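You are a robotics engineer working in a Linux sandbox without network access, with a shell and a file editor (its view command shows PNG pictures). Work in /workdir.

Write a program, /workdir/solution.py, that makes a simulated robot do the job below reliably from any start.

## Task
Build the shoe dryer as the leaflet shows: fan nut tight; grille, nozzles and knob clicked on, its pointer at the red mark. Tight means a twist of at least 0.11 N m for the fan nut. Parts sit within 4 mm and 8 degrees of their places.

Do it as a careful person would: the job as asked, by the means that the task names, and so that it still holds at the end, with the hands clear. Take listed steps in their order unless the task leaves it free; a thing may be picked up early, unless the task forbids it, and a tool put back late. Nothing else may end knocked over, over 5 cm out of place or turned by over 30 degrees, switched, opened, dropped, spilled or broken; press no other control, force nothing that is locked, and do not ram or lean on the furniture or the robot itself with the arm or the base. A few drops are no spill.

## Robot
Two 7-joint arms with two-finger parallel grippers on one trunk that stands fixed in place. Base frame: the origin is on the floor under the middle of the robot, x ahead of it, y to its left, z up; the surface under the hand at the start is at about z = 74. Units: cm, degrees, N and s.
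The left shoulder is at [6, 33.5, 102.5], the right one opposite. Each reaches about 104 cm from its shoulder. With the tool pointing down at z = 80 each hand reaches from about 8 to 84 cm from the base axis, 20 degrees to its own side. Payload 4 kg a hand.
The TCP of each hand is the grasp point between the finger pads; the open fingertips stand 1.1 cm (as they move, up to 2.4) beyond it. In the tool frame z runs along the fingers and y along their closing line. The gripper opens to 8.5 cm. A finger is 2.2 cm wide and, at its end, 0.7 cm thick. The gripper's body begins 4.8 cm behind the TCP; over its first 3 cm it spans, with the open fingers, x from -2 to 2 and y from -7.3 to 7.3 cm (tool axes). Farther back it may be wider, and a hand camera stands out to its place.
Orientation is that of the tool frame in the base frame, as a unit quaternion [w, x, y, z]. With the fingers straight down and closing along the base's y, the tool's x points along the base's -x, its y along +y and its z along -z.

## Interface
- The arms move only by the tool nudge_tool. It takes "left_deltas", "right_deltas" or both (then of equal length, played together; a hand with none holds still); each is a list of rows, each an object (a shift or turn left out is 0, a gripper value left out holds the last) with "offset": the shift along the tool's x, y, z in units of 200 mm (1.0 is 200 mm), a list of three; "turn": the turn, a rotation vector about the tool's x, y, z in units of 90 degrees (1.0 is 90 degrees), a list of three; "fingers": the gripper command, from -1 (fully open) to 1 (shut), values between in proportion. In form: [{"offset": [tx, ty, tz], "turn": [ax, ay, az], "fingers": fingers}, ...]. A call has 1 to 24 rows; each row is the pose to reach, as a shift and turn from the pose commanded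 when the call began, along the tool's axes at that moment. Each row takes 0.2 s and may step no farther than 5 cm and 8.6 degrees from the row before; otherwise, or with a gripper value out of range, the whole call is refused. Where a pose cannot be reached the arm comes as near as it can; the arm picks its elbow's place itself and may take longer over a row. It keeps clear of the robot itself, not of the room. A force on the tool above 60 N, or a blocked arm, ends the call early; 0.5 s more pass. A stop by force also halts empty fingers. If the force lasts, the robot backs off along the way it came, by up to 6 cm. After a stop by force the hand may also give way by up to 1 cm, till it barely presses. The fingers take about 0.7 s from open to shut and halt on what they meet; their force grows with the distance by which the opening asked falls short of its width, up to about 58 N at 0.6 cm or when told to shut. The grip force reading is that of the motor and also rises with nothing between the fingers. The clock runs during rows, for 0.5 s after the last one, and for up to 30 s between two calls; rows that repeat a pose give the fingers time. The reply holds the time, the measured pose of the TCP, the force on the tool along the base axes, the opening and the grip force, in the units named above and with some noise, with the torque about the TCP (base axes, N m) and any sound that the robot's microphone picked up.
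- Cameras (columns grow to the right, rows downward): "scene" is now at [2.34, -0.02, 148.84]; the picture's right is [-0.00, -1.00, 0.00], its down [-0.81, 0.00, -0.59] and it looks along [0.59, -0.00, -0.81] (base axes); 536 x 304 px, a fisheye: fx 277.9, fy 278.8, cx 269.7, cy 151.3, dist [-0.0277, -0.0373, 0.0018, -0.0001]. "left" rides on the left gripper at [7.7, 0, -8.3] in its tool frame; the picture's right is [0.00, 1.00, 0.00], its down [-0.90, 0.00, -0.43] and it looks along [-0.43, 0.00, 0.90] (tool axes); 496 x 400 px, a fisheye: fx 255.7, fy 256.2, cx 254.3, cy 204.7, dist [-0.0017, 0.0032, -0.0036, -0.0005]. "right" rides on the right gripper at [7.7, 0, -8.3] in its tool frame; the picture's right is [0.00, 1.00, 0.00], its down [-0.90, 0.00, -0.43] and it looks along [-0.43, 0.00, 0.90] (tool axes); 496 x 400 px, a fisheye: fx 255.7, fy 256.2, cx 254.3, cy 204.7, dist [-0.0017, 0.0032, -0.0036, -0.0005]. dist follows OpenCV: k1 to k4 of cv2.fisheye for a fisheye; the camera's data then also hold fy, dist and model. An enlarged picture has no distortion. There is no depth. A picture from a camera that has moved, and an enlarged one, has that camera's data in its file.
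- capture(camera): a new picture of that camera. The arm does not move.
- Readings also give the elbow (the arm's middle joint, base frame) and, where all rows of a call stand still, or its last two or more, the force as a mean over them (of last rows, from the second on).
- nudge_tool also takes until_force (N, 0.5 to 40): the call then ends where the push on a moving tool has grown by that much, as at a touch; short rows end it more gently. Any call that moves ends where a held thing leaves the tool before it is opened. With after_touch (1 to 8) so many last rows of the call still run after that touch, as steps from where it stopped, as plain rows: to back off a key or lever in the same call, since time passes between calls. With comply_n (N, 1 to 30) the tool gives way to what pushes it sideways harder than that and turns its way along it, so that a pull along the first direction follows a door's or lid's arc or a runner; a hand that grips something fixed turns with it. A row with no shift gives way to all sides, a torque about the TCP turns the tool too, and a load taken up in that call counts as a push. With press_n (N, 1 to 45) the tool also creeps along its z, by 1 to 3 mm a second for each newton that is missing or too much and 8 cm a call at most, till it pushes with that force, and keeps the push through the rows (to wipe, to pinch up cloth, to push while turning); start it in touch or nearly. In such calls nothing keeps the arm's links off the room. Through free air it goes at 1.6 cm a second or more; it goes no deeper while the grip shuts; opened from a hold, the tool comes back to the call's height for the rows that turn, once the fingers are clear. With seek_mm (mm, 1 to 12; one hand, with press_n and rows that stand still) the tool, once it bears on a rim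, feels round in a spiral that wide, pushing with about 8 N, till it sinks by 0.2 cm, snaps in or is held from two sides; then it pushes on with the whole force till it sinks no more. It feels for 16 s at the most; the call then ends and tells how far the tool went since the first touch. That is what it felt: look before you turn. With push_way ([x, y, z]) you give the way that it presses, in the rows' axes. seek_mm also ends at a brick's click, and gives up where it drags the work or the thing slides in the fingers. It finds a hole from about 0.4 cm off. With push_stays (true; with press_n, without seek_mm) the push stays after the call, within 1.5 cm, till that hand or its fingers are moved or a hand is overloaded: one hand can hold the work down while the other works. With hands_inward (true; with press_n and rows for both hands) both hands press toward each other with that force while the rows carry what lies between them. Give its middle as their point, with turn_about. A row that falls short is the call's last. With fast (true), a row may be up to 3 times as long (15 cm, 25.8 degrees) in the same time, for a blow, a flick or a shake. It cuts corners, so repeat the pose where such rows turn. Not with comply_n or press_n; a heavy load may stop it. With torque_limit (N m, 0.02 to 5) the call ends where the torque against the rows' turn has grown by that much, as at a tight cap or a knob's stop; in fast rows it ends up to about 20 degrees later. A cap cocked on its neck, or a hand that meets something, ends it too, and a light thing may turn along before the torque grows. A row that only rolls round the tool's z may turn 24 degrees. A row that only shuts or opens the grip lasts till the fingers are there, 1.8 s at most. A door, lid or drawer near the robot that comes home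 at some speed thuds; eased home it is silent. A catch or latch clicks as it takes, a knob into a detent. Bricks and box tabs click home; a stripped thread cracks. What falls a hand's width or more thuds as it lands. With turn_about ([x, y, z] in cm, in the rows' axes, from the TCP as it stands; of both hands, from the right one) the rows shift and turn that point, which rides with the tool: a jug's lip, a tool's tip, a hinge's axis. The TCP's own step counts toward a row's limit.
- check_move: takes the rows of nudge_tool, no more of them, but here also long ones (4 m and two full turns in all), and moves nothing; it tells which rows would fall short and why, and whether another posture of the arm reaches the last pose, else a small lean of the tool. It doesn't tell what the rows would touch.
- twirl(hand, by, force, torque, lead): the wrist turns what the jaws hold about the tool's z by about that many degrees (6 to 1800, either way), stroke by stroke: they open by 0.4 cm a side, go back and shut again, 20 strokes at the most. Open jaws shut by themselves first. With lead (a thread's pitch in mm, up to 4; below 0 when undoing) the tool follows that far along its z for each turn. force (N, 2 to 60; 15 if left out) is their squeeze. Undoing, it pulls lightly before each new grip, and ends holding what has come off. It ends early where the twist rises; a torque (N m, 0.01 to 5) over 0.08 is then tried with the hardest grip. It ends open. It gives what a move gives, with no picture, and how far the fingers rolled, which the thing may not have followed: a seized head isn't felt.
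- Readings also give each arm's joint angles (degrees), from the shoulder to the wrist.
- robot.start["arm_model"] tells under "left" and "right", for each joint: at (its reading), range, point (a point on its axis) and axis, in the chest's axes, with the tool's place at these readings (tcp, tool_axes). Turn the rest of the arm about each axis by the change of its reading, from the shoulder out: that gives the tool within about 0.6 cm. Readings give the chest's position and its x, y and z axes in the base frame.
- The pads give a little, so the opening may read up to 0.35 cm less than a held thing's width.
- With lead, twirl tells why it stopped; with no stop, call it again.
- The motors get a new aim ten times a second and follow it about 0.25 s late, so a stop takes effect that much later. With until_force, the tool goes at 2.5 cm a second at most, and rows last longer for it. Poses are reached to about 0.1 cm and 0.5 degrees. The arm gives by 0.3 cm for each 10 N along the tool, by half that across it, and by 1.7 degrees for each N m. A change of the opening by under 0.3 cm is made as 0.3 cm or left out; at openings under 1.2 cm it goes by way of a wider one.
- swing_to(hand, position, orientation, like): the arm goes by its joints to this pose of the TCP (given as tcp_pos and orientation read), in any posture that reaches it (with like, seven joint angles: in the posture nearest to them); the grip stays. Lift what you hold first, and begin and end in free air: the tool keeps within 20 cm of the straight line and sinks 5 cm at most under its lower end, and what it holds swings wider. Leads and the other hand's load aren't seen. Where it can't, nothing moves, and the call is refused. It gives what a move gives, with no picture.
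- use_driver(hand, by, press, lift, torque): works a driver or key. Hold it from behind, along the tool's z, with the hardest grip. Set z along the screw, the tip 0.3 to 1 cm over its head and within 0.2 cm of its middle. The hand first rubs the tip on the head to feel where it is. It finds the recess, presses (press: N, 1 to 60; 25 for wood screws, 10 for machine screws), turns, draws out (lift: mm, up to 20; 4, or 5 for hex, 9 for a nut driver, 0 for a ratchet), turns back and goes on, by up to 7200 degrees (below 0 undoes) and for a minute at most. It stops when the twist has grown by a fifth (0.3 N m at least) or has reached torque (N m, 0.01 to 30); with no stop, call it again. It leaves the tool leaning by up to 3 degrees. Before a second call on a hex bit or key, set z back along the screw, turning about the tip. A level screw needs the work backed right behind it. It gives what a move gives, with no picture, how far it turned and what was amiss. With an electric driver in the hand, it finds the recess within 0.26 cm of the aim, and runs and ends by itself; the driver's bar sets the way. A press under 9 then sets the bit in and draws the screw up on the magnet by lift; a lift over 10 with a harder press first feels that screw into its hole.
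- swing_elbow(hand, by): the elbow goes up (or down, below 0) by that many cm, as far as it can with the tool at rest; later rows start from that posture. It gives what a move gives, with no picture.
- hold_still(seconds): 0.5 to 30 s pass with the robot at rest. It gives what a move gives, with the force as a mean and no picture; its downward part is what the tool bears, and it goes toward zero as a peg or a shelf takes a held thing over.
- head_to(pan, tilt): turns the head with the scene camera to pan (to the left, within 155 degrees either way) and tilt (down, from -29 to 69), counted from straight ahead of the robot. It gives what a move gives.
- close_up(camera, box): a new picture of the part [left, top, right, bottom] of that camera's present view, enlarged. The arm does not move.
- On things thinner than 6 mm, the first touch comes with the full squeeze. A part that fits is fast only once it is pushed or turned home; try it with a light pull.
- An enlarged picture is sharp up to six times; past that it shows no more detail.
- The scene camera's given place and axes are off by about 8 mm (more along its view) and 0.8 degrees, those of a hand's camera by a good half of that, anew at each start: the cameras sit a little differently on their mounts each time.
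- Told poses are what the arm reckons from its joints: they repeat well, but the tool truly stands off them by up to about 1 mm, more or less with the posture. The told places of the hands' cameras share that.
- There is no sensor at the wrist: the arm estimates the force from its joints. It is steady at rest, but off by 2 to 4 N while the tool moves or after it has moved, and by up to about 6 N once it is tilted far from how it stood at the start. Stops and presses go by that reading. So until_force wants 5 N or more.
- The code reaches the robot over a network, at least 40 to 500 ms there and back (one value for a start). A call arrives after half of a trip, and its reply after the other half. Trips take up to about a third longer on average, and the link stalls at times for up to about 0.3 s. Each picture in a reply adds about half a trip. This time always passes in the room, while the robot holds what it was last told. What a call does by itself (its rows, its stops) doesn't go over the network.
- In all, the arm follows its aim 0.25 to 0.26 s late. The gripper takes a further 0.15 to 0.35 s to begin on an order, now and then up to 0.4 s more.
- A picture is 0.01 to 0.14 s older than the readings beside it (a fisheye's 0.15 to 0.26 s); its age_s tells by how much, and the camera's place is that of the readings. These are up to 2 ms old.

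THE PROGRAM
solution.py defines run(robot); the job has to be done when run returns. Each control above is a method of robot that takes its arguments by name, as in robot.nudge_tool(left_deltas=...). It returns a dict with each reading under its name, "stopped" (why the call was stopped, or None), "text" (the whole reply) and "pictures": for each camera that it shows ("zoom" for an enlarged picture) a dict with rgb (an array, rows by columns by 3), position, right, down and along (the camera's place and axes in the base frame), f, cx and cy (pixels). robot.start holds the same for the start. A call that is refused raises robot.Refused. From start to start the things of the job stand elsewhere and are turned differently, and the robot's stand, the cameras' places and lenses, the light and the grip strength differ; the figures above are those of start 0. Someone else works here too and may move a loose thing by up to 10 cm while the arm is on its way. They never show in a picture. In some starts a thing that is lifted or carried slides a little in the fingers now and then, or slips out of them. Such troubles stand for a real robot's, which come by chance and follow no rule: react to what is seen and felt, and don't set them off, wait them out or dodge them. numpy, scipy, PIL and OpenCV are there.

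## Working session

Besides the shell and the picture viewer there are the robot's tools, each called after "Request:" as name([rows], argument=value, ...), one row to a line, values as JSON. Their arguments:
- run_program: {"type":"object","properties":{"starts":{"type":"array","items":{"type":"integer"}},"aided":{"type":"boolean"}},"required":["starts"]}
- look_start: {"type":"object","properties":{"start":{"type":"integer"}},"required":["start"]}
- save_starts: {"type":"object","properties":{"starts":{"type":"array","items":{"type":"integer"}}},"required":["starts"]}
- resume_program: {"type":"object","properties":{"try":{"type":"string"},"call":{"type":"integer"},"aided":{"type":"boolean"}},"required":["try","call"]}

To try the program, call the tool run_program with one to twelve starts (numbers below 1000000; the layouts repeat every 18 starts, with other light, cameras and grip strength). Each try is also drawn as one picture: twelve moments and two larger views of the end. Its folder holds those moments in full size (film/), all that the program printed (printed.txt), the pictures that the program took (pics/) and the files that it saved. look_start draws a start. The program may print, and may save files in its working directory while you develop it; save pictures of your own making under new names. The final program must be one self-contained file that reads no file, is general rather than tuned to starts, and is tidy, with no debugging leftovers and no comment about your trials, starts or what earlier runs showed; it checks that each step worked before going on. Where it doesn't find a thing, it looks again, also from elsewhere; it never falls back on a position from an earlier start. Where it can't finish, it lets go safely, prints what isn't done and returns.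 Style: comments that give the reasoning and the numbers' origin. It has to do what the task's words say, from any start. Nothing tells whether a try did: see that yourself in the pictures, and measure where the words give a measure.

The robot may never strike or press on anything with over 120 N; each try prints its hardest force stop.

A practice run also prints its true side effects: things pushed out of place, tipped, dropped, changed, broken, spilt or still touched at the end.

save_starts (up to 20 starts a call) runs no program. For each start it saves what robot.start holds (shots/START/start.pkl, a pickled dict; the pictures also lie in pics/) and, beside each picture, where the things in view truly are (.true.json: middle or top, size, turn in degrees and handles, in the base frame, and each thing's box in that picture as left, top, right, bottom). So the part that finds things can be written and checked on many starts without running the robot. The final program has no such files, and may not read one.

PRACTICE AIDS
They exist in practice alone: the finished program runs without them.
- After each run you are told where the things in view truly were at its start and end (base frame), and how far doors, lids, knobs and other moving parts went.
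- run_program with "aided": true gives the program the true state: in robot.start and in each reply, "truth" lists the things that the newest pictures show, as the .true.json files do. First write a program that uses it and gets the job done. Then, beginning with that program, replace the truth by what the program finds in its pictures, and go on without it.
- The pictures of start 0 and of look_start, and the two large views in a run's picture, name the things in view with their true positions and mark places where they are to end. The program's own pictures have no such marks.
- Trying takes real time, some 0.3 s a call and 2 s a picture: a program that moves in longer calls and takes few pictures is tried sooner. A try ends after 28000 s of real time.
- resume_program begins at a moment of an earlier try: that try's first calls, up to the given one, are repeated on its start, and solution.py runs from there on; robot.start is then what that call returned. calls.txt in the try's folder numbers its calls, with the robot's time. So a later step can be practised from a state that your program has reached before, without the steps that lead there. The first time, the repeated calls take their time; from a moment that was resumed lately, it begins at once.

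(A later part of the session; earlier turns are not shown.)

```bash
cd /workdir && cat dev/src/20_things.py dev/src/30_vision.py
```

```text
# ---------------------------------------------------------------------------- the kit
# All sizes were measured in calibrated close-ups.  A part's origin is the middle of its foot.

def oblong(x, y, z, half_x, half_y):
    corners = [(x + a * half_x, y + b * half_y, z) for a, b in ((1, 1), (-1, 1), (-1, -1), (1, -1))]
    return list(zip(corners, corners[1:] + corners[:1]))


@dataclass(frozen=True)
class Grip:
    """A way to hold a part; the yaws are those of the tool about the part's axis."""
    height: float  # of the pads on the part
    beyond: float  # how far the fingertips go past that
    width: float
    yaws: tuple = tuple(range(0, 360, 15))
    tilts: tuple = (0, 10, 19, 28)  # a tilted tool reaches farther

    @property
    def opening(self):
        return min(self.width + 1.4, 8.5)

    def tools(self, tilt):
        """Poses of the tool in the part's frame, tilted about the closing line."""
        R = spin(np.array(self.yaws)) @ lean(tilt) @ DOWN_AXES
        # Tilted, one corner of each pad dips; under 30 degrees the grip moves up to make room for it.
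        height = self.height + 0.01 * abs(tilt) * (abs(tilt) < 30)
        return Pose(height * UP + (self.beyond - tip_reach(self.width)) * R[..., 2], R)


@dataclass(frozen=True, eq=False)
class Mark:
    """Paint that tells apart those turns of a part that leave its outline the same."""
    turns: Pose
    bright: np.ndarray
    dark: np.ndarray


@dataclass(frozen=True, eq=False)
class Kind:
    name: str
    shape: Shape
    tint: tuple  # log(red / green) and log(blue / green), less those of the white plate
    grips: tuple  # from above
    waists: tuple = ()  # from the side, to right a part that has fallen over
    mark: Mark = None


def pipe_kind(name, h):
    outline = [(0, 0), (1.6, 0), (1.6, h - 1.9), (2, h - 1.9), (2, h - 1.5), (1.6, h - 1.5), (1.6, h), (0, h)]
    return Kind(name, Shape([Round(outline, painted=[(1.33, 0), (1.33, h)])]), (0, 0), (Grip(h - 0.6, 0.6, 3.2),),
                tuple(Grip(z, 0.7, 3.2) for z in (h - 4.5, h / 2 + 1)))


def nozzle_kind(name, tint):
    outline = [(0, 0), (2.07, 0), (2.07, 1.7), (2.3, 2.3), (2.55, 3), (2.56, 4), (2.3, 4.9), (1.8, 5.55), (1.05, 6.04), (0, 6.2)]
    return Kind(name, Shape([Round(outline, painted=[(1.65, 0)])]), tint, (Grip(3.5, 1.3, 5.1),), (Grip(3.5, 0.9, 5.1),))


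def patch(xs, ys, zs):
    return np.array(list(product(xs, ys, zs)), float)


FAN = Kind("fan wheel", Shape([Round([(0.46, 0), (3.78, 0), (3.78, 2.17), (3.38, 2.17), (3.38, 0.3), (1.1, 0.3),
                                      (1.1, 2.8), (0.46, 2.8)])]),
           (-0.77, 0.05), (Grip(2.25, 0.5, 2.2),), (Grip(1.4, 0.3, 7.55),))
NUT = Kind("fan nut", Shape([Round([(0, 0), (1.12, 0), (1.12, 1.3), (0, 1.3)], painted=[(0.46, 0), (0.46, 1.3)])]),
           (0.15, -0.7), (Grip(0.85, 0.45, 2.3, tilts=(0,)),), (Grip(0.9, 0.1, 2.3),))
FILTER = Kind("filter", Shape([Round([(0, 0), (4.3, 0), (4.3, 0.67), (0.75, 0.67), (0.75, 2.05), (0, 2.05)],
                                     painted=[(3.98, 0.67)])]),
              (0.11, -0.66), (Grip(1.55, 0.5, 1.6),))
GRILLE = Kind("grille", Shape([Round([(5.02, 0), (5.42, 0), (5.42, 2), (1.1, 2), (1.1, 3.62), (0, 3.62), (0, 1.7), (5.02, 1.7)],
                                     painted=[(r, 2) for r in (5.03, 4.54, 4.23, 3.7, 3.4, 2.85, 2.53)])]),
              (0, 0), (Grip(2.95, 0.6, 2.2),))
# The knob's white pointer lies along its x.
KNOB = Kind("knob", Shape([Round([(0, 0), (1.5, 0), (1.5, 1.83), (1.35, 2.03), (0, 2.03)])], lines=oblong(0.7, 0, 2.04, 0.7, 0.2)),
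            (0, 0), (Grip(1.45, 0.5, 3.0),), (Grip(1.3, 0.2, 3.0),),
            Mark(Pose(R=spin(np.arange(0, 360, 3))), patch((0.3, 0.6, 0.9, 1.2), (-0.08, 0.08), [2.04]),
                 patch((0.3, 0.6, 0.9, 1.1), (-0.45, 0.45), [2.04])))
# The cartridge is square; its lettering runs along the top of both broad faces.
CARTRIDGE = Kind("cartridge", Shape([Block((0, 0, 2.5), (2.2, 5, 5), rounding=0.3)]),
                 (0.24, 0.54), (Grip(4.2, 0.8, 5, (0, 180)), Grip(4.2, 0.8, 2.2, (90, 270))),
                 (Grip(2.8, 0.3, 5, (0, 180)), Grip(2.8, 0.3, 2.2, (90, 270))),
                 Mark(Pose(2.5 * UP, turn(np.outer((0, 90, 180, 270), (1, 0, 0)))) @ Pose(-2.5 * UP),
                      *(patch((-1.11, 1.11), np.linspace(-1, 1, 9), zs) for zs in ((3.8, 4.1), (0.9, 1.2)))))
STRAINER = Kind("strainer", Shape([Round([(0, 0), (1.58, 0), (1.58, 1.5), (0, 1.5)], painted=[(1.35, 1.5)])]),
                (0, 0), (Grip(1.2, 0.35, 3.2),), (Grip(1.0, 0.1, 3.2),))
PIPES = LONG_PIPE, SHORT_PIPE = pipe_kind("long pipe", 14), pipe_kind("short pipe", 9)
BLUE_NOZZLE, ORANGE_NOZZLE = nozzle_kind("blue nozzle", (-0.43, 0.56)), nozzle_kind("orange nozzle", (0.57, -0.7))

# The dryer's origin is the middle of the fan well, level with the plate; x runs from dial to slot.
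SOCKETS = [(8.38, -10.8), (8.38, 10.8), (-8.38, -10.8), (-8.38, 10.8)]
DRYER = Shape(
    [Block((0, 0, -2.8), (24.95, 28.95, 5.6), corner=3),
     Round([(4.08, -1), (5.6, -1), (5.6, 0.9), (4.94, 1.25), (4.94, 2.27), (4.6, 2.27), (4.38, 2.08), (4.38, 0.55), (4.08, 0.55)])]
    + [Round([(1.66, -1), (2.24, -1), (2.24, 1.5), (1.85, 1.5), (1.66, 1.3)], at=s) for s in SOCKETS],
    holes=[Round([(0, -3.9), (4.08, -3.9), (4.08, 1), (0, 1)]), Block((9.62, 0, 0), (2.6, 5.3, 4.9))]
    + [Round([(0, -2.65), (1.66, -2.65), (1.66, 1), (0, 1)], at=s) for s in SOCKETS],
    lines=oblong(9.62, 0, 0, 1.3, 2.65))
LEAFLET = Shape([Block((0, 0, 15), (0.1, 42.2, 30.1))])
BUMP = Shape([Block((0, 0, 0), (1, 1, 1), rounding=0.5)])  # whatever a fingertip has met
BOARD, TABLE = -5.55, -6.45  # heights from the plate
BOARD_TINT = (-0.21, -0.12)


@dataclass(frozen=True, eq=False)
class Step:
    """One part and its place; heights are those of the part's foot, from the plate."""
    kind: Kind
    at: tuple
    seat: float
    rim: float  # where the part first meets what takes it
    push: float = 0  # the most that the fingers push it with
    clicks: bool = False

    @property
    def pose(self):
        return Pose((*self.at, self.seat))

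    @property
    def fall(self):
        """The fingers can't follow a strainer into its socket: it is let go just under the rim."""
        return self.rim - 0.4 - self.seat if self.kind is STRAINER else 0


# The leaflet's order.  The red mark lies along x from the knob.  A pipe stands on its strainer;
# the long ones, with the blue nozzles, go on the slot's side.
STEPS = [Step(FAN, (0, 0), -3.7, 0.1, push=12), Step(NUT, (0, 0), -0.85, 0.1), Step(FILTER, (0, 0), 0.55, 2.27, push=25),
         Step(GRILLE, (0, 0), 1.25, 2.27, push=28, clicks=True), Step(KNOB, (-9.8, 0), 0, 1.05, push=28, clicks=True),
         Step(CARTRIDGE, (9.62, 0), -2.45, 0, push=28),
         *(Step(STRAINER, s, -2.65, 1.5) for s in SOCKETS),
         *(Step(LONG_PIPE if s[0] > 0 else SHORT_PIPE, s, -1.1, 1.5, push=25) for s in SOCKETS),
         *(Step(BLUE_NOZZLE, s, 11.4, 12.9, push=28, clicks=True) for s in SOCKETS[:2]),
         *(Step(ORANGE_NOZZLE, s, 6.4, 7.9, push=28, clicks=True) for s in SOCKETS[2:])]


@dataclass(eq=False)
class Thing:
    """A shape where it stands in the room."""
    shape: Shape
    pose: Pose
    kind: Kind = None
    examined: bool = False

    @property
    def middle(self):
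        return self.pose.outward(self.shape.middle[None])[0]

    @property
    def hull(self):
        return self.pose.outward(self.shape.hull)

    def distance(self, points):
        """Exact nearby, too small farther off."""
        d = length(points - self.middle) - self.shape.size / 2
        d[d < 8] = self.shape.distance(self.pose.inward(points[d < 8]))
        return d

    def overlaps(self, other):
        points = np.concatenate([self.hull, (self.hull + self.middle) / 2])
        return other.distance(points).min() < -0.45

    def may_hide(self, points, eye):
        rays, spans = unit(eye - points), self.middle - points
        misses = length(spans - rays * np.maximum(dot(spans, rays), 0)[:, None])
        return np.any(misses < self.shape.size / 2)


# ---------------------------------------------------------------------------- vision

def camera_pose(picture):
    axes = np.c_[picture["right"], picture["down"], picture["along"]]
    return Pose(picture["position"], Rotation.from_matrix(axes).as_matrix())


def sample(image, pixels):
    pixels = pixels.astype(np.float32)
    return cv2.remap(image, pixels[..., 0], pixels[..., 1], cv2.INTER_LINEAR)


class View:
    """An enlarged (undistorted) picture, the camera's place and the hand's balls in front of it."""

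    def __init__(self, picture, mount, white, balls):
        self.told, self.balls = camera_pose(picture), balls
        self.pose = self.told @ mount
        self.f, self.centre = picture["f"], np.array([picture["cx"], picture["cy"]])
        self.size = np.array(picture["rgb"].shape[1::-1])
        # Logarithms make contrast independent of the light; the 14 keeps the grain of dark areas down.
        red, green, blue = np.log(picture["rgb"].astype(np.float32) + 14).transpose(2, 0, 1)
        self.tint = cv2.GaussianBlur(np.dstack([red - green, blue - green]), (0, 0), 1.2) - np.float32(white)
        self.light = cv2.GaussianBlur((red + green + blue) / 3, (0, 0), 0.8)
        planes = np.dstack([self.light, 1.2 * self.tint])
        self.slopes = [cv2.Sobel(planes, cv2.CV_32F, *d, scale=1 / 8) for d in ((1, 0), (0, 1))]
        self.maps = {}

    def project(self, points, pose=None):
        q = (pose or self.pose).inward(points)
        return self.centre + self.f * q[..., :2] / np.maximum(q[..., 2:], 0.1)

    def normals(self, points, tangents):
        along = unit(self.project(points + 0.01 * tangents) - self.project(points))
        return along[..., ::-1] * [1, -1]

    def pixel_size(self, point):
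        return max(self.pose.inward(point)[2], 1) / self.f

    def contains(self, pixels):
        return np.all((pixels > 2) & (pixels < self.size - 3), -1)

    def shows(self, points):
        """Which points are in the picture and not behind the hand."""
        rays, balls = points - self.pose.p, self.balls[:, :3] - self.pose.p
        nearest = unit(rays) @ balls.T
        along = np.clip(nearest, 0, length(rays)[:, None])
        gaps = dot(balls, balls) - 2 * along * nearest + along ** 2
        return self.contains(self.project(points)) & np.all(gaps > self.balls[:, 3] ** 2, -1)

    @cached_property
    def thin_edges(self):
        """One-pixel edges as cosine and sine of twice their direction, and where the view is free."""
        gx, gy = self.slopes
        doubled = (dot(gx, gx) - dot(gy, gy)) + 2j * dot(gx, gy)
        strength, angle = np.sqrt(np.abs(doubled)), np.angle(doubled)
        pixels = np.dstack(np.meshgrid(*map(np.arange, self.size)))
        across = np.dstack([np.cos(angle / 2), np.sin(angle / 2)])
        crest = (strength > sample(strength, pixels + across)) & (strength >= sample(strength, pixels - across))
        coarse = (pixels[4::8, 4::8] - self.centre) / self.f
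        far = self.pose.outward(30 * np.dstack([coarse, np.ones(coarse.shape[:2])]).reshape(-1, 3))
        free = cv2.resize(np.float32(self.shows(far)).reshape(coarse.shape[:2]), tuple(self.size))
        edge = crest * clearness(strength) * free
        return np.dstack([edge * np.cos(angle), edge * np.sin(angle), free]).astype(np.float32)

    def edge_map(self, blur):
        """The thin edges, widened so that a clear one still reads 1."""
        blur = max(1.0, round(blur * 2) / 2)
        if blur not in self.maps:
            wide = cv2.GaussianBlur(self.thin_edges, (0, 0), blur)
            wide[..., :2] /= np.maximum(length(wide[..., :2]), 0.4 / blur)[..., None]
            self.maps[blur] = wide
        return self.maps[blur]

    def crests(self, pixels, normals, reach):
        """For each offset along each normal: where the nearest edge lies, and how clear it is."""
        offsets = np.arange(-reach, reach + 1)
        lines = pixels[:, None] + normals[:, None] * offsets[:, None]
        gx, gy = (sample(s, lines) for s in self.slopes)
        nx, ny = normals.T[..., None, None]
        across, along = length(gx * nx + gy * ny), length(gx * ny - gy * nx)
        before, after = np.roll(across, 1, 1), np.roll(across, -1, 1)
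        clear = clearness(across - along) * (across > before) * (across >= after) * (np.abs(offsets) < reach)
        exact = offsets + 0.5 * (after - before) / np.maximum(2 * across - before - after, 1e-6) * (clear > 0)
        index = np.arange(len(offsets))
        below = np.maximum.accumulate(np.where(clear > 0.2, index, -999), 1)
        above = np.minimum.accumulate(np.where(clear > 0.2, index, 999)[:, ::-1], 1)[:, ::-1]
        nearest = np.clip(np.where(index - below <= above - index, below, above), 0, 2 * reach)
        return np.take_along_axis(exact, nearest, 1), np.take_along_axis(clear, nearest, 1)


def clearness(slope):
    """0 for grain (under 1 % a pixel), toward 1 for an edge."""
    slope = np.maximum(slope, 0) ** 2
    return slope / (slope + 0.02 ** 2)


def visible_edges(shape, pose, view, others):
    spacing = max(4 * view.pixel_size(pose.p), shape.size / 60)
    points, tangents = shape.edges(pose.inward(view.pose.p), spacing)
    world = pose.outward(points)
    seen = view.shows(world)
    for other in others:
        if other.may_hide(world, view.pose.p):
            seen &= ~other.shape.hides(other.pose.inward(world), other.pose.inward(view.pose.p))
    return points[seen], view.normals(world[seen], tangents[seen] @ pose.R.T), len(points)


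@dataclass
class Fit:
    pose: Pose
    score: float = 0.0  # the share of the visible edges that was found
    shown: float = 0.0  # the share of the edges that was in view
    count: int = 0  # of edge points in view
    matches: tuple = ()  # for each view: model points, normals, where along those the edges lay

    @property
    def support(self):
        """Edges found beyond chance, which gives about 0.3: this ranks rival readings of one thing."""
        return (self.score - 0.3) * self.count


def shifts(x, y=None, z=0.0, tilt=0.0, yaw=0.0):
    """Ways in which a guessed pose may be off: rows of a shift and a turn."""
    sizes = np.array([x, x if y is None else y, z, tilt, tilt, yaw])
    return np.diag(sizes)[sizes > 0]


def fit(shape, pose, views, freedom, others=(), pivot=None):
    """Moves the shape, within its freedom, until its edges lie on those of the pictures."""
    pivot = shape.middle if pivot is None else pivot
    start, about = pose, pose.outward(pivot[None])[0]

    def moved(x):
        motion = x @ freedom
        R = turn(motion[3:])
        return Pose(about + motion[:3] + R @ (start.p - about), R @ start.R)

    x, random = np.zeros(len(freedom)), np.random.default_rng(0)
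    for spread, tries in ((1.0, 600), (0.25, 60), (0.0, 1)):
        pose, seen, total = moved(x), [], 0
        for view in views:
            points, normals, count = visible_edges(shape, pose, view, others)
            total += count
            if len(points):
                pixels = view.project(pose.outward(points))
                slopes = np.array([dot(view.project(moved(x + step).outward(points)) - pixels, normals) / 0.02
                                   for step in 0.02 * np.eye(len(x))]).T
                seen.append((view, points, normals, pixels, slopes))
        if sum(len(s[1]) for s in seen) < 12:
            return Fit(pose)
        slopes = np.concatenate([s[4] for s in seen])
        reach = int(np.clip(1.2 * spread * length(slopes).max(), 0, 60)) + 5
        places, clear = (np.concatenate(t) for t in zip(*(s[0].crests(s[3], s[2], reach) for s in seen)))
        # The models hold to about 0.3 mm, the edges to about a pixel.
        blur = np.concatenate([np.full(len(s[1]), np.hypot(0.9, 0.03 / s[0].pixel_size(about))) for s in seen])
        rows = np.arange(len(slopes))

        def compare(steps, width):
            offsets = steps @ slopes.T
            k = np.clip(np.rint(offsets) + reach, 0, 2 * reach).astype(int)
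            misses = places[rows, k] - offsets
            return misses, clear[rows, k] * np.exp(-0.5 * (misses / (width * blur)) ** 2)

        def merit(steps, width):
            return compare(steps, width)[1].mean(1) - 0.01 * dot(x + steps, x + steps)

        steps = spread * random.uniform(-1, 1, (tries, len(x))) * np.linspace(0, 1, tries)[:, None] ** 0.5
        steps = steps[np.argsort(-merit(steps, 2))[:16]]
        for width in (3, 2, 2, 1.5, 1, 1, 1)[0 if spread else 3:]:
            misses, weights = compare(steps, width)
            weighted = (weights / blur ** 2)[:, None] * slopes.T / 8  # neighbouring points err alike
            steps = steps + np.linalg.solve(weighted @ slopes + np.eye(len(x)),
                                            weighted @ misses[..., None] - (x + steps)[..., None])[..., 0]
        step = steps[np.argmax(merit(steps, 1))]
        x = x + step
    misses, weights = (a[0] for a in compare(step[None], 1))
    cuts = np.cumsum([len(s[1]) for s in seen])[:-1]
    matches = [(view, points[good], normals[good], (dot(pixels, normals) + offsets)[good])
               for (view, points, normals, pixels, _), offsets, good
               in zip(seen, np.split(slopes @ step + misses, cuts), np.split(weights > 0.2, cuts))]
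    return Fit(moved(x), weights.mean(), len(slopes) / total, len(slopes), matches)


def read_mark(kind, pose, views):
    """Turns a part's pose so that its mark lies where the pictures have it; also gives the contrast."""
    poses = pose @ kind.mark.turns
    contrast, weight = np.zeros(len(poses)), 1e-6
    for view in views:
        seen = ~kind.shape.hides(kind.mark.bright, pose.inward(view.pose.p))
        if seen.any() and view.shows(pose.outward(kind.mark.bright[seen])).mean() > 0.7:
            bright, dark = (sample(view.light, view.project(poses.outward(points[seen]))).mean(1)
                            for points in (kind.mark.bright, kind.mark.dark))
            contrast += (bright - dark) / view.pixel_size(pose.p)
            weight += 1 / view.pixel_size(pose.p)
    return poses[np.argmax(contrast)], contrast.max() / weight


def calibrate(views, dryer):
    """Finds how the hand camera sits on its mount, and the dryer's place, from views of the dryer."""

    def unpack(x):
        return Pose(x[:3], turn(x[3:6])), Pose(dryer.p + x[6:9], spin(x[9]) @ dryer.R)

    def misses(x):
        mount, place = unpack(x)
        pixels = [dot(view.project(place.outward(points), view.told @ mount), normals) - found
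                  for f in fits for view, points, normals, found in f.matches]
        return np.concatenate(pixels + [5 * x[:6]])

    places = np.concatenate([grid(dryer.p + z * UP, 3, 0.6) for z in (-2, -1, 0, 1, 2)])
    dryer = search(DRYER, views, places, spin(np.arange(-6, 7, 2)) @ dryer.R, 0.6)[0].pose
    x = np.zeros(10)
    # Each view is fitted by itself; from the joint solution the fits are then repeated more tightly.
    for freedom in (shifts(0.8, z=0.5, yaw=1.5), shifts(0.3, z=0.3, tilt=0.5, yaw=0.5), shifts(0.1, z=0.1, tilt=0.2, yaw=0.2)):
        fits = [fit(DRYER, unpack(x)[1], [view], freedom) for view in views]
        fits = [f for f in fits if f.shown > 0.2]
        fits = [f for f in fits if f.score > 0.7 * max(g.score for g in fits)]
        solved = least_squares(misses, x, loss="cauchy")
        x = solved.x
        for view in views:
            view.pose = view.told @ unpack(x)[0]
    return *unpack(x), np.median(np.abs(solved.fun))


def grid(middle, half, step):
    x, y = (np.arange(-h, h + step / 2, step) for h in np.broadcast_to(half, 2))
    return middle + np.dstack(np.broadcast_arrays(x[:, None], y, 0)).reshape(-1, 3)


@cache
def template(shape, direction):
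    """Some of the edges that the shape shows toward a direction (whole numbers, own axes)."""
    points, tangents = shape.edges(shape.middle + 40 * unit(np.array(direction, float)), shape.size / 30)
    chosen = np.linspace(0, len(points) - 1, int(40 + 2.5 * shape.size)).astype(int)
    return points[chosen], tangents[chosen]


def likeness(view, tint, pixels):
    """How well the picture has a part's tint at these pixels, 0 to 1."""
    if tint is None:
        return np.ones(pixels.shape[:-1])
    seen, tint = sample(view.tint, pixels), np.array(tint)
    if not tint.any():
        return np.exp(-0.5 * (length(seen) / 0.16) ** 2)
    # Shade and gloss change the depth of a tint, hardly its direction.
    depth = seen @ tint / (tint @ tint)
    return np.clip((depth - 0.25) / 0.25, 0, 1) * np.exp(-(1 - unit(seen) @ unit(tint)) / 0.03)


def search(shape, views, places, turns, step, tint=None, count=1, resting=False):
    """Tries the shape at every place in every turn; returns the best, a little apart."""
    best, best_turn = np.zeros(len(places)), np.zeros(len(places), int)
    lifts = [-(shape.hull @ R[2]).min() * UP * resting - (R @ shape.middle) * [1, 1, 0] for R in turns]
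    for k, (R, lift) in enumerate(zip(turns, lifts)):
        total, cover = np.zeros(len(places)), np.full(len(places), 0.5)
        for view in views:
            middles = places + lift + R @ shape.middle
            spots = view.pose.inward(middles).astype(np.float32)
            inside = np.flatnonzero(view.contains(view.project(middles)))
            if not len(inside):
                continue
            edges = view.edge_map(0.55 * step * view.f / np.median(spots[inside, 2]))
            directions = np.rint(3.5 * unit(view.pose.p - middles[inside]) @ R).astype(int)
            groups = directions @ [1, 16, 256]
            for group in np.unique(groups):
                members = inside[groups == group][:32000]
                points, tangents = template(shape, tuple(directions[np.argmax(groups == group)]))
                arms = (points - shape.middle) @ R.T
                nx, ny = view.normals(middles[members].mean(0) + arms, tangents @ R.T).T

                def pixels(offsets):
                    q = spots[members, None] + (offsets @ view.pose.R).astype(np.float32)
                    return np.float32(view.centre) + np.float32(view.f) * q[..., :2] / q[..., 2:]

                found = sample(edges, pixels(arms))
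                colour = likeness(view, tint, pixels(0.75 * arms[::4])).mean(1)
                total[members] += colour * (found[..., 0] @ (nx * nx - ny * ny) + found[..., 1] @ (2 * nx * ny)) / len(nx)
                cover[members] += found[..., 2].mean(1)
        best_turn[total / cover > best] = k
        best = np.maximum(best, total / cover)
    found = []
    for _ in range(count):
        k = np.argmax(best)
        found.append(Fit(Pose(places[k] + lifts[best_turn[k]], turns[best_turn[k]]), best[k]))
        best[length((places - places[k])[:, :2]) < 1.5] = -1
    return found
```

```bash
cd /workdir && cat dev/src/40_arm.py dev/src/50_bench.py
```

```text
# ---------------------------------------------------------------------------- arm

class Trouble(Exception):
    """A step did not work; the work goes on from a fresh look."""


class Dropped(Trouble):
    """The held part left the fingers."""


def heard_click(reply):
    return "snap" in reply["text"] or "click" in reply["text"]


def tip_reach(opening):
    """How far the fingertips stand beyond the TCP: they swing on 5.7 cm links, 1.1 to 2.4 cm."""
    return np.sqrt(5.7 ** 2 - (opening / 2 - 0.5) ** 2) - 3.27


def hand_balls(opening):
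    """Balls (x, y, z, radius in the tool frame) that fill the hand; the camera's come last."""
    tip, pad = tip_reach(opening), opening / 2
    finger = [(x, pad + r, tip - back, r) for back, r in ((0.4, 0.42), (1.2, 0.45), (2.2, 0.6), (3.2, 0.65))
              for x in (r - 1.1, 1.1 - r)]
    finger += [(0, pad + 1.2, tip - 4.4, 1.3), (0, pad + 2.1, tip - 5.2, 1.1),
               (0, pad / 2 + 3.3, -5.2, 1.5), (0, 5.4, -7.5, 1.9), (0, pad / 2 + 1, -5.8, 2)]
    body = [(0, 0, -8.6, 3.8), (0, 0, -12, 3.9)] + [(0, 0, z, 4.8) for z in (-17, -22, -27, -32)]
    cameras = [(5.3, y, -16.5, 3) for y in (-2.3, 2.3)] + [(5, 0, -11, 2), (8.3, 0, -9.8, 2.9)]
    return np.array(finger + [(x, -y, z, r) for x, y, z, r in finger] + body + cameras)


class Arm:
    """One arm: its readings, a model of what it can reach, its moves and its camera."""

    # Link lengths from the arm model: upper arm, forearm, wrist centre to TCP.
    UPPER, FORE, HAND = 42.1, 31.4, 30.95

    def __init__(self, robot, side, readings):
        self.robot, self.side, self.readings = robot, side, readings
        self.sign = 1 if side == "left" else -1
        self.shoulder = np.array([6, 33.5 * self.sign, 102.5])
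        self.park = Pose((36, 50 * self.sign, 106), spin(200 * self.sign) @ DOWN_AXES)  # out of the other's way
        self.load = None  # the held part, in the tool frame
        self.lens = readings["pictures"][side]
        self.camera = self.pose.inverse() @ camera_pose(self.lens)  # in the tool frame, as told
        self.mount, self.white = Pose(), (0, 0)  # the camera's error of place and of colour

    def call(self, control, **arguments):
        reply = getattr(self.robot, control)(**arguments)
        self.readings.update(reply)
        return reply

    def read(self, name):
        return self.readings[f"{self.side}_{name}"]

    @property
    def pose(self):
        w, x, y, z = self.read("orientation")
        return Pose(self.read("tcp_pos"), Rotation.from_quat([x, y, z, w]).as_matrix())

    @property
    def width(self):
        return self.read("grip_width")

    def posture(self, pose):
        """Shoulder-to-wrist distance and the seven joint angles, with the elbow at its highest."""
        span = pose.p - self.HAND * pose.axis - self.shoulder
        reach, out = length(span), unit(span)
        level = unit(np.cross(UP, out))
        along = np.clip((self.UPPER ** 2 - self.FORE ** 2 + reach ** 2) / (2 * reach), 0, self.UPPER)
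        elbow = out * along[..., None] + np.cross(out, level) * np.sqrt(self.UPPER ** 2 - along ** 2)[..., None]
        fore = unit(span - elbow)
        hinge = np.cross(fore, pose.axis)
        hinge = unit(hinge + level * 2 * np.maximum(0.45 - length(hinge), 0)[..., None])  # a straight wrist need not twist

        def angle(a, b, about):
            return np.degrees(np.arctan2(dot(np.cross(a, b), about), dot(a, b)))

        joints = [-self.sign * heading(span), angle(UP, elbow, level), 0 * reach, angle(elbow, fore, level),
                  self.sign * angle(level, hinge, fore), angle(fore, pose.axis, hinge),
                  wrap(180 + self.sign * angle(hinge, pose.R[..., 1], pose.axis))]
        return reach, np.stack(joints, -1)

    def slack(self, pose):
        """Room left to the arm's limits, roughly in cm; below 0 the pose is not to be used."""
        reach, joints = self.posture(pose)
        twist, bend, roll = np.abs(np.moveaxis(joints[..., 4:], -1, 0))
        # Stretched, the arm spans 73.5; folded, 24.3.  Joint 6 ends at 117, joint 7 at 175.
        return np.min([71.5 - reach, reach - 27, (112 - bend) / 3, 1 + bend / 8,
                       (140 - twist) / 3, (160 - roll) / 3], axis=0)

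    def way(self, start, goal):
        """Close-set poses from start to goal, turning the way round that keeps joint 7 in range.

        Seen from above the wrist goes straight, so the way stays in reach if its ends are.
        """
        yaws = heading(start.R[:, 1]), heading(goal.R[:, 1])
        first, last = spin(-yaws[0]) @ start.R, spin(-yaws[1]) @ goal.R
        t = np.linspace(0, 1, 41)

        def poses(sweep):
            R = spin(yaws[0] + t * sweep) @ turn(np.outer(t, turn_vector(last @ first.T))) @ first
            swing = R[..., 2] - start.axis - np.outer(t, goal.axis - start.axis)
            return Pose(start.p + np.outer(t, goal.p - start.p) + self.HAND * swing * [1, 1, 0], R)

        def last_roll(sweep):
            return abs(np.unwrap(self.posture(poses(sweep))[1][:, 6], period=360)[-1])

        sweep = wrap(yaws[1] - yaws[0])
        return poses(min((sweep, sweep - 360, sweep + 360), key=last_roll))

    def nudge(self, rows, **options):
        reply = self.call("nudge_tool", **{f"{self.side}_deltas": rows}, **options)
        if "left the tool" in reply["text"]:
            raise Dropped("a part slipped out of the fingers")
        return reply

    def follow(self, way, step, rest=2, **options):
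        """Plays a way that begins at the tool in even rows; rest rows let the arm catch up."""
        turns = Rotation.from_matrix(way.R.copy())
        angles = np.degrees((turns[1:] * turns[:-1].inv()).magnitude())
        # A row may turn by 8.6 degrees.
        marks = np.r_[0, np.cumsum(np.maximum(length(np.diff(way.p, axis=0)) / step, angles / 8) + 1e-6)]
        times = np.r_[np.linspace(0, marks[-1], int(marks[-1]) + 2), [marks[-1]] * rest]
        way = Pose(np.transpose([np.interp(times, marks, p) for p in way.p.T]), Slerp(marks, turns)(times).as_matrix())
        for k in range(0, len(way) - 1, 21):  # 21 rows stay under a half turn
            rows = way[k].inverse() @ way[k + 1:k + 22]
            reply = self.nudge([{"offset": list(p / 20), "turn": list(v / 90)}
                                for p, v in zip(rows.p, turn_vector(rows.R))], **options)
            if reply["stopped"]:
                break
        return reply

    def move(self, goal, step=2.0, **options):
        return self.follow(Pose.join([self.pose[None], goal[None]]), step, **options)

    def feel(self, goal, force=9):
        """Creeps toward the goal until it touches something; the force reading is off by up to 4 N."""
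        return self.move(goal, step=0.4, rest=1, until_force=force)

    def lean_on(self, floor, force):
        """Pushes down, 3 mm (5 to 10 N) at a time, until a click, the force, or a firm stand at floor."""
        start, clicked = self.pose, False
        shift, commanded = start.R.T @ (-0.3 * UP), start
        for _ in range(20):
            clicked = heard_click(self.nudge([{"offset": list(shift / 20)}] * 2))
            commanded = commanded.raised(-0.3)
            push = self.read("contact_force")[2]
            if clicked or push > force or (self.pose.p[2] < floor + 0.1 and push > force / 2):
                break
        self.nudge([{"offset": list(start.R[2] * (self.pose.p[2] - commanded.p[2] + 0.1) / 20)}] * 2)
        return clicked

    def swing(self, goal):
        """Goes by the joints into the posture that the reach model assumes."""
        x, y, z, w = Rotation.from_matrix(goal.R).as_quat()
        return self.call("swing_to", hand=self.side, position=list(goal.p), orientation=[w, x, y, z],
                         like=list(self.posture(goal)[1]))

    def grip(self, opening):
        return self.call("nudge_tool", **{f"{self.side}_deltas": [{"fingers": 1 - opening / 4.25}] * 2})

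    def vantage(self, target, distance, roll=0, tip=0, toward=0):
        """A tool pose whose camera sees the target past the fingers; far out, the tool leans to reach."""
        R = (spin(heading(target - self.shoulder)) @ lean(-np.arange(0, 45, 3)) @ spin(toward) @ lean(-tip)
             @ spin(self.sign * (180 - roll) - toward) @ DOWN_AXES)
        poses = Pose(target - R @ (self.camera.p + distance * np.array([-0.14, 0, 0.99])), R)
        return poses[np.argmin(np.maximum(self.posture(poses)[0], 70))]

    def view(self, points=None):
        """An enlarged picture round these points, or of all that the fingers leave free."""
        middle, half = np.array([254, 160]), 155
        if points is not None:
            q = (self.pose @ self.camera).inward(points)
            # The lens is within 1 % of an ideal fisheye.
            pixels = self.lens["f"] * unit(q[:, :2]) * np.arctan2(length(q[:, :2]), q[:, 2])[:, None]
            half = np.clip(np.ptp(pixels, axis=0).max() / 2 + 15, 45, half)
            middle = (pixels.min(0) + pixels.max(0)) / 2 + [self.lens["cx"], self.lens["cy"]]
        middle = np.clip(middle, half, np.array(self.lens["rgb"].shape[1::-1]) - half)
        box = [int(edge) for edge in (*(middle - half), *(middle + half))]
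        picture = self.call("close_up", camera=self.side, box=box)["pictures"]["zoom"]
        balls = hand_balls(self.width)[:-4]
        return View(picture, self.mount, self.white, np.c_[self.pose.outward(balls[:, :3]), balls[:, 3]])


# ---------------------------------------------------------------------------- the bench

def directions(tilts, step):
    """Turns that point z evenly all round, at each of these tilts."""
    return np.concatenate([spin(np.linspace(0, 360, int(360 * np.sin(np.radians(tilt)) / step) + 1, endpoint=False))
                           @ lean(tilt) for tilt in tilts])


def laden_balls(opening, load=None):
    """The hand's balls, with points on what it holds."""
    if load is None:
        return hand_balls(opening)
    points = load.hull[::len(load.hull) // 70 + 1]
    return np.r_[hand_balls(opening), np.c_[points, np.zeros(len(points))]]


@dataclass
class Plan:
    """How to take a part and where to leave it."""
    merit: float
    arm: Arm
    part: Thing
    grip: Grip
    grasp: Pose  # the tool in the part's frame
    goal: Pose  # the part in the room


class Bench:
    """What stands on the table, as far as the pictures have shown it, and the ways between."""

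    def __init__(self, dryer, obstacles):
        self.dryer, self.obstacles = Thing(DRYER, dryer), obstacles
        self.built, self.loose = {}, []
        self.bare = np.empty((0, 3))  # places amid bare board

    def things(self, *left_out):
        return [t for t in (self.dryer, *self.obstacles, *self.built.values(), *self.loose) if t not in left_out]

    def level(self, height):
        return self.dryer.pose.p[2] + height

    def seat(self, step):
        return self.dryer.pose @ step.pose

    def move_dryer(self, pose):
        shift = pose @ self.dryer.pose.inverse()
        for thing in (self.dryer, *self.built.values()):
            thing.pose = shift @ thing.pose

    # ------------------------------------------------------------------------ finding

    def find_dryer(self, views, hiding=()):
        """Follows the dryer, which stands loose and may be pushed by 10 cm."""
        def refined(pose):
            others = [*self.built.values(), *hiding]
            return fit(DRYER, pose, views, shifts(0.4, yaw=1.5), others)

        found = refined(self.dryer.pose)
        if found.score < 0.45:
            turns = spin(np.arange(-30, 31, 2)) @ self.dryer.pose.R
            self.move_dryer(search(DRYER, views, grid(self.dryer.pose.p, 12, 0.6), turns, 0.6)[0].pose)
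            found = refined(self.dryer.pose)
        if found.score < 0.35:
            raise Trouble("the dryer is not to be seen")
        self.move_dryer(found.pose)

    def identify(self, kind, pose, views, freedom, others):
        """Fits a part, turned as its mark says; without its pointer an upright knob is no knob."""
        found = fit(kind.shape, pose, views, freedom, others)
        if kind.mark:
            pose, contrast = read_mark(kind, found.pose, views)
            if kind is KNOB and pose.tilt < 30:
                found = fit(kind.shape, pose, views, shifts(0.1, yaw=3), others)
                found.score += 0.3 if contrast > 0.4 else -0.3
            else:
                found.pose = pose
        return found

    def admit(self, finds, least):
        """Takes the best finds that are still wanted and leave room for one another."""
        for kind, found in sorted(finds, key=lambda f: -f[1].support):
            part = Thing(kind.shape, found.pose, kind)
            if (found.score > least and self.missing()[kind]
                    and not any(part.overlaps(t) or t.overlaps(part) for t in self.things())):
                self.loose.append(part)

    def missing(self):
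        return Counter(s.kind for s in STEPS if s not in self.built) - Counter(p.kind for p in self.loose)

    def find_parts(self, views):
        """Looks for all that is not built in: first upright on board or table, then fallen over."""
        self.loose = []
        middle, known = self.dryer.pose.p, self.things()
        ground = grid(middle * [1, 1, 0], (34, 62), 0.5)
        ground = ground[self.dryer.distance(ground + self.level(-3) * UP) > 0.5]
        places = np.concatenate([ground + self.level(height) * UP for height in (BOARD, TABLE)])
        finds = []
        for kind, count in self.missing().items():
            square = kind is CARTRIDGE
            turns = spin(np.arange(0, 180, 15 if square else 180))
            for rough in search(kind.shape, views, places, turns, 0.5, kind.tint, count + (6 if kind is KNOB else 3), True):
                finds.append((kind, self.identify(kind, rough.pose, views, shifts(0.45, z=0.3, yaw=8 * square), known)))
        self.admit([(kind, f) for kind, f in finds if abs(f.pose.p[2] - self.level(BOARD)) < 0.4], 0.58)
        for kind in self.missing():
            self.find_fallen(kind, views, ground, [find for find in finds if find[0] is kind])
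        self.find_bare(views)

    def find_fallen(self, kind, views, ground, doubtful):
        """Tries the poses that a part comes to rest in by itself, then those of a part that leans."""
        top = grid(self.dryer.pose.p, 15, 0.7)
        places = np.concatenate([ground[::2] + self.level(BOARD - 0.4) * UP] + [top + z * UP for z in np.arange(-3.5, 4, 0.9)])
        step = np.clip(130 / kind.shape.size, 9, 25)
        for tilts in ((0, 86, 180), np.arange(step, 180, step)):
            turns = directions(tilts, step)
            if kind is CARTRIDGE:
                turns = np.concatenate([turns, turns @ spin(90)])
            known = self.things()
            free = places[np.min([t.distance(places + UP) for t in known], axis=0) > 0.3]
            rough = search(kind.shape, views, free, turns, 0.7, kind.tint, 10, True)
            freedom = shifts(0.5, z=0.5, tilt=step / 2, yaw=step / 2)
            self.admit(doubtful + [(kind, self.identify(kind, r.pose, views, freedom, known)) for r in rough], 0.48)
            if not self.missing()[kind]:
                break

    def find_bare(self, views):
        places = grid(self.dryer.pose.p + BOARD * UP, (30, 60), 0.5)
        green = np.max([likeness(v, BOARD_TINT, v.project(places)[None])[0] * v.contains(v.project(places))
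                        for v in views], axis=0) > 0.4
        self.bare = places[minimum_filter(green.reshape(121, -1), 11).ravel()]

    # ------------------------------------------------------------------------ planning

    @staticmethod
    def gaps(tools, balls, things, floor):
        """The room round each ball, for a stack of tool poses."""
        points = tools.outward(balls[:, :3])
        room = points[..., 2] - floor
        for thing in things:
            room = np.minimum(room, thing.distance(points))
        return room - balls[:, 3]

    def route(self, arm, start, goal, balls, things, floor):
        """The lowest way that stays 2 cm clear of everything, or None if none is within reach."""
        straight = arm.way(start, goal)
        bow = np.outer(np.sin(np.linspace(0, np.pi, len(straight))), unit(np.cross(UP, goal.p - start.p)))
        lifts = np.arange(0, 30, 1.5)[:, None]
        for detour in (0, 6, -6, 12, -12, 20, -20):
            way = Pose(straight.p + detour * bow, straight.R)
            blocked = self.gaps(way.raised(lifts), balls, things, floor).min(-1) < 2
            z = maximum_filter1d(way.p[:, 2] + (blocked * (lifts + 1.5)).max(0), 3)
            way = way.at_height(np.minimum(np.maximum.accumulate(z), np.maximum.accumulate(z[::-1])[::-1]))
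            if arm.slack(way).min() > min(arm.slack(start), 0) - 1:
                return Pose.join([start[None], way, goal[None]])
        return None

    def viewpoint(self, arm, part, taken):
        """A clear pose with a free sight of the part, from another side than the views taken."""
        slants = [(0, 0)] + [(22, toward) for toward in (0, 90, 180, 270)]
        tools = Pose.join([arm.vantage(part.middle, distance + part.shape.size / 2, roll, *slant)[None]
                           for distance, roll, slant in product((17, 25), range(-135, 136, 45), slants)])
        rays, others = (tools @ arm.camera).p - part.middle, self.things(part)
        lines = part.middle + np.linspace(0.1, 1, 19)[:, None, None] * rays
        sight = np.min([thing.distance(lines) for thing in others], axis=(0, 1))
        apart = np.min([length(unit(rays) - unit(v.pose.p - part.middle)) for v in taken] + [0 * sight + 0.7], axis=0)
        merit = np.minimum(sight, 2) / 2 + 3 * apart - length(rays) / 30 - np.abs(arm.posture(tools)[1][:, 6]) / 600
        room = self.gaps(tools, hand_balls(arm.width), self.things(), self.level(BOARD)).min(-1)
        return tools[np.argmax(merit - 10 * (room < 2) - 10 * (arm.slack(tools) < 0))]

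    def rate(self, arms, tools, balls, things, floor):
        """How well each arm can come to each pose, work its fingers there and leave; -inf if it can't."""
        way = Pose.join([tools.backed(np.array([[0], [2], [4], [7]])), tools.raised(np.array([[3], [7]]))])
        gaps = self.gaps(way, balls, things, floor).min(0)
        slack = np.array([arm.slack(way).min(0) for arm in arms])
        rolls = np.array([arm.posture(tools)[1][:, 6] for arm in arms])
        tilts = 180 - tools.tilt
        # Wanted: reach to spare, room round the hand, an easy wrist, an upright tool that closes level.
        merit = (np.minimum(slack, 6) / 4 - np.exp(-gaps / 0.7).sum(-1) / 3 - (rolls / 180) ** 2
                 - tilts / 25 - (tilts / 45) ** 2 - 8 * np.abs(tools.R[:, 2, 1]))
        return np.where((gaps.min(-1) > 0) & (slack > 0), merit, -np.inf)

    def plans(self, arms, part, grips, goals):
        """The best plan for each arm, grip and tilt.

        goals(grip, tilt) gives the poses in which the part may be left when it is held at the grip's first yaw.
        """
        others, board = self.things(part), self.level(BOARD)
        floor = np.clip(part.hull[:, 2].min(), self.level(TABLE), board)
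        for grip, tilt in ((grip, tilt) for grip in grips for tilt in grip.tilts):
            grasps, places = grip.tools(tilt), goals(grip, tilt)
            balls = np.r_[hand_balls(grip.opening), hand_balls(grip.width + 0.3)]
            if self.gaps(grasps[0].backed(np.arange(5)), balls, [Thing(part.shape, Pose())], -np.inf).min() < 0:
                continue
            take = self.rate(arms, part.pose @ grasps, balls, others, floor)
            leave = self.rate(arms, places @ grasps[0], balls, others, board)
            for arm, merits in zip(arms, take[:, :, None] + leave[:, None]):
                if part.kind is KNOB and grip in KNOB.grips:  # it goes on one way round only
                    merits = np.where(np.eye(len(merits)), merits, -np.inf)
                a, b = np.unravel_index(np.argmax(merits), merits.shape)
                if merits[a, b] > -np.inf:
                    yield Plan(merits[a, b], arm, part, grip, grasps[a], places[b] @ grasps[0] @ grasps[a].inverse())

    def rightings(self, arms, part):
        """Plans that stand a part up on bare board; one that is upside down is first laid on its side."""
        room = np.min([t.distance(self.bare + 1.5 * UP) for t in self.things(part)], axis=0) - part.shape.size / 4
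        merit, spots = np.minimum(room, 6) - length(self.bare - part.middle) / 8, []
        for _ in range(6 if len(merit) else 0):
            spots.append(self.bare[np.argmax(merit)])
            merit[length(self.bare - spots[-1]) < 6] = -np.inf

        def goals(grip, tilt):
            turns = spin(np.arange(0, 360, 30)) @ lean(-90 * np.sign(tilt) * (abs(tilt) > 90)) @ spin(-grip.yaws[0])
            lifts = -(turns[:, 2] @ part.shape.hull.T).min(1)
            poses = Pose(np.outer(lifts, UP) - (turns @ part.shape.middle) * [1, 1, 0], turns)
            return Pose.join([Pose(spot) @ poses for spot in spots])

        tilts = (30, 45, 60, 75) if part.pose.tilt < 135 else (125, 135, 150)
        grips = [replace(grip, tilts=tilts + tuple(-t for t in tilts)) for grip in part.kind.waists]
        return self.plans(arms, part, grips if spots else [], goals)

    def best(self, plans):
        """The best of the plans whose part can also be carried all the way."""
        for plan in sorted(plans, key=lambda plan: -plan.merit):
            balls = laden_balls(plan.grip.width, Thing(plan.part.shape, plan.grasp.inverse()))
            start, goal = ((pose @ plan.grasp).raised(3) for pose in (plan.part.pose, plan.goal))
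            if self.route(plan.arm, start, goal, balls, self.things(plan.part), self.level(BOARD + 1)):
                return plan
        return None
```

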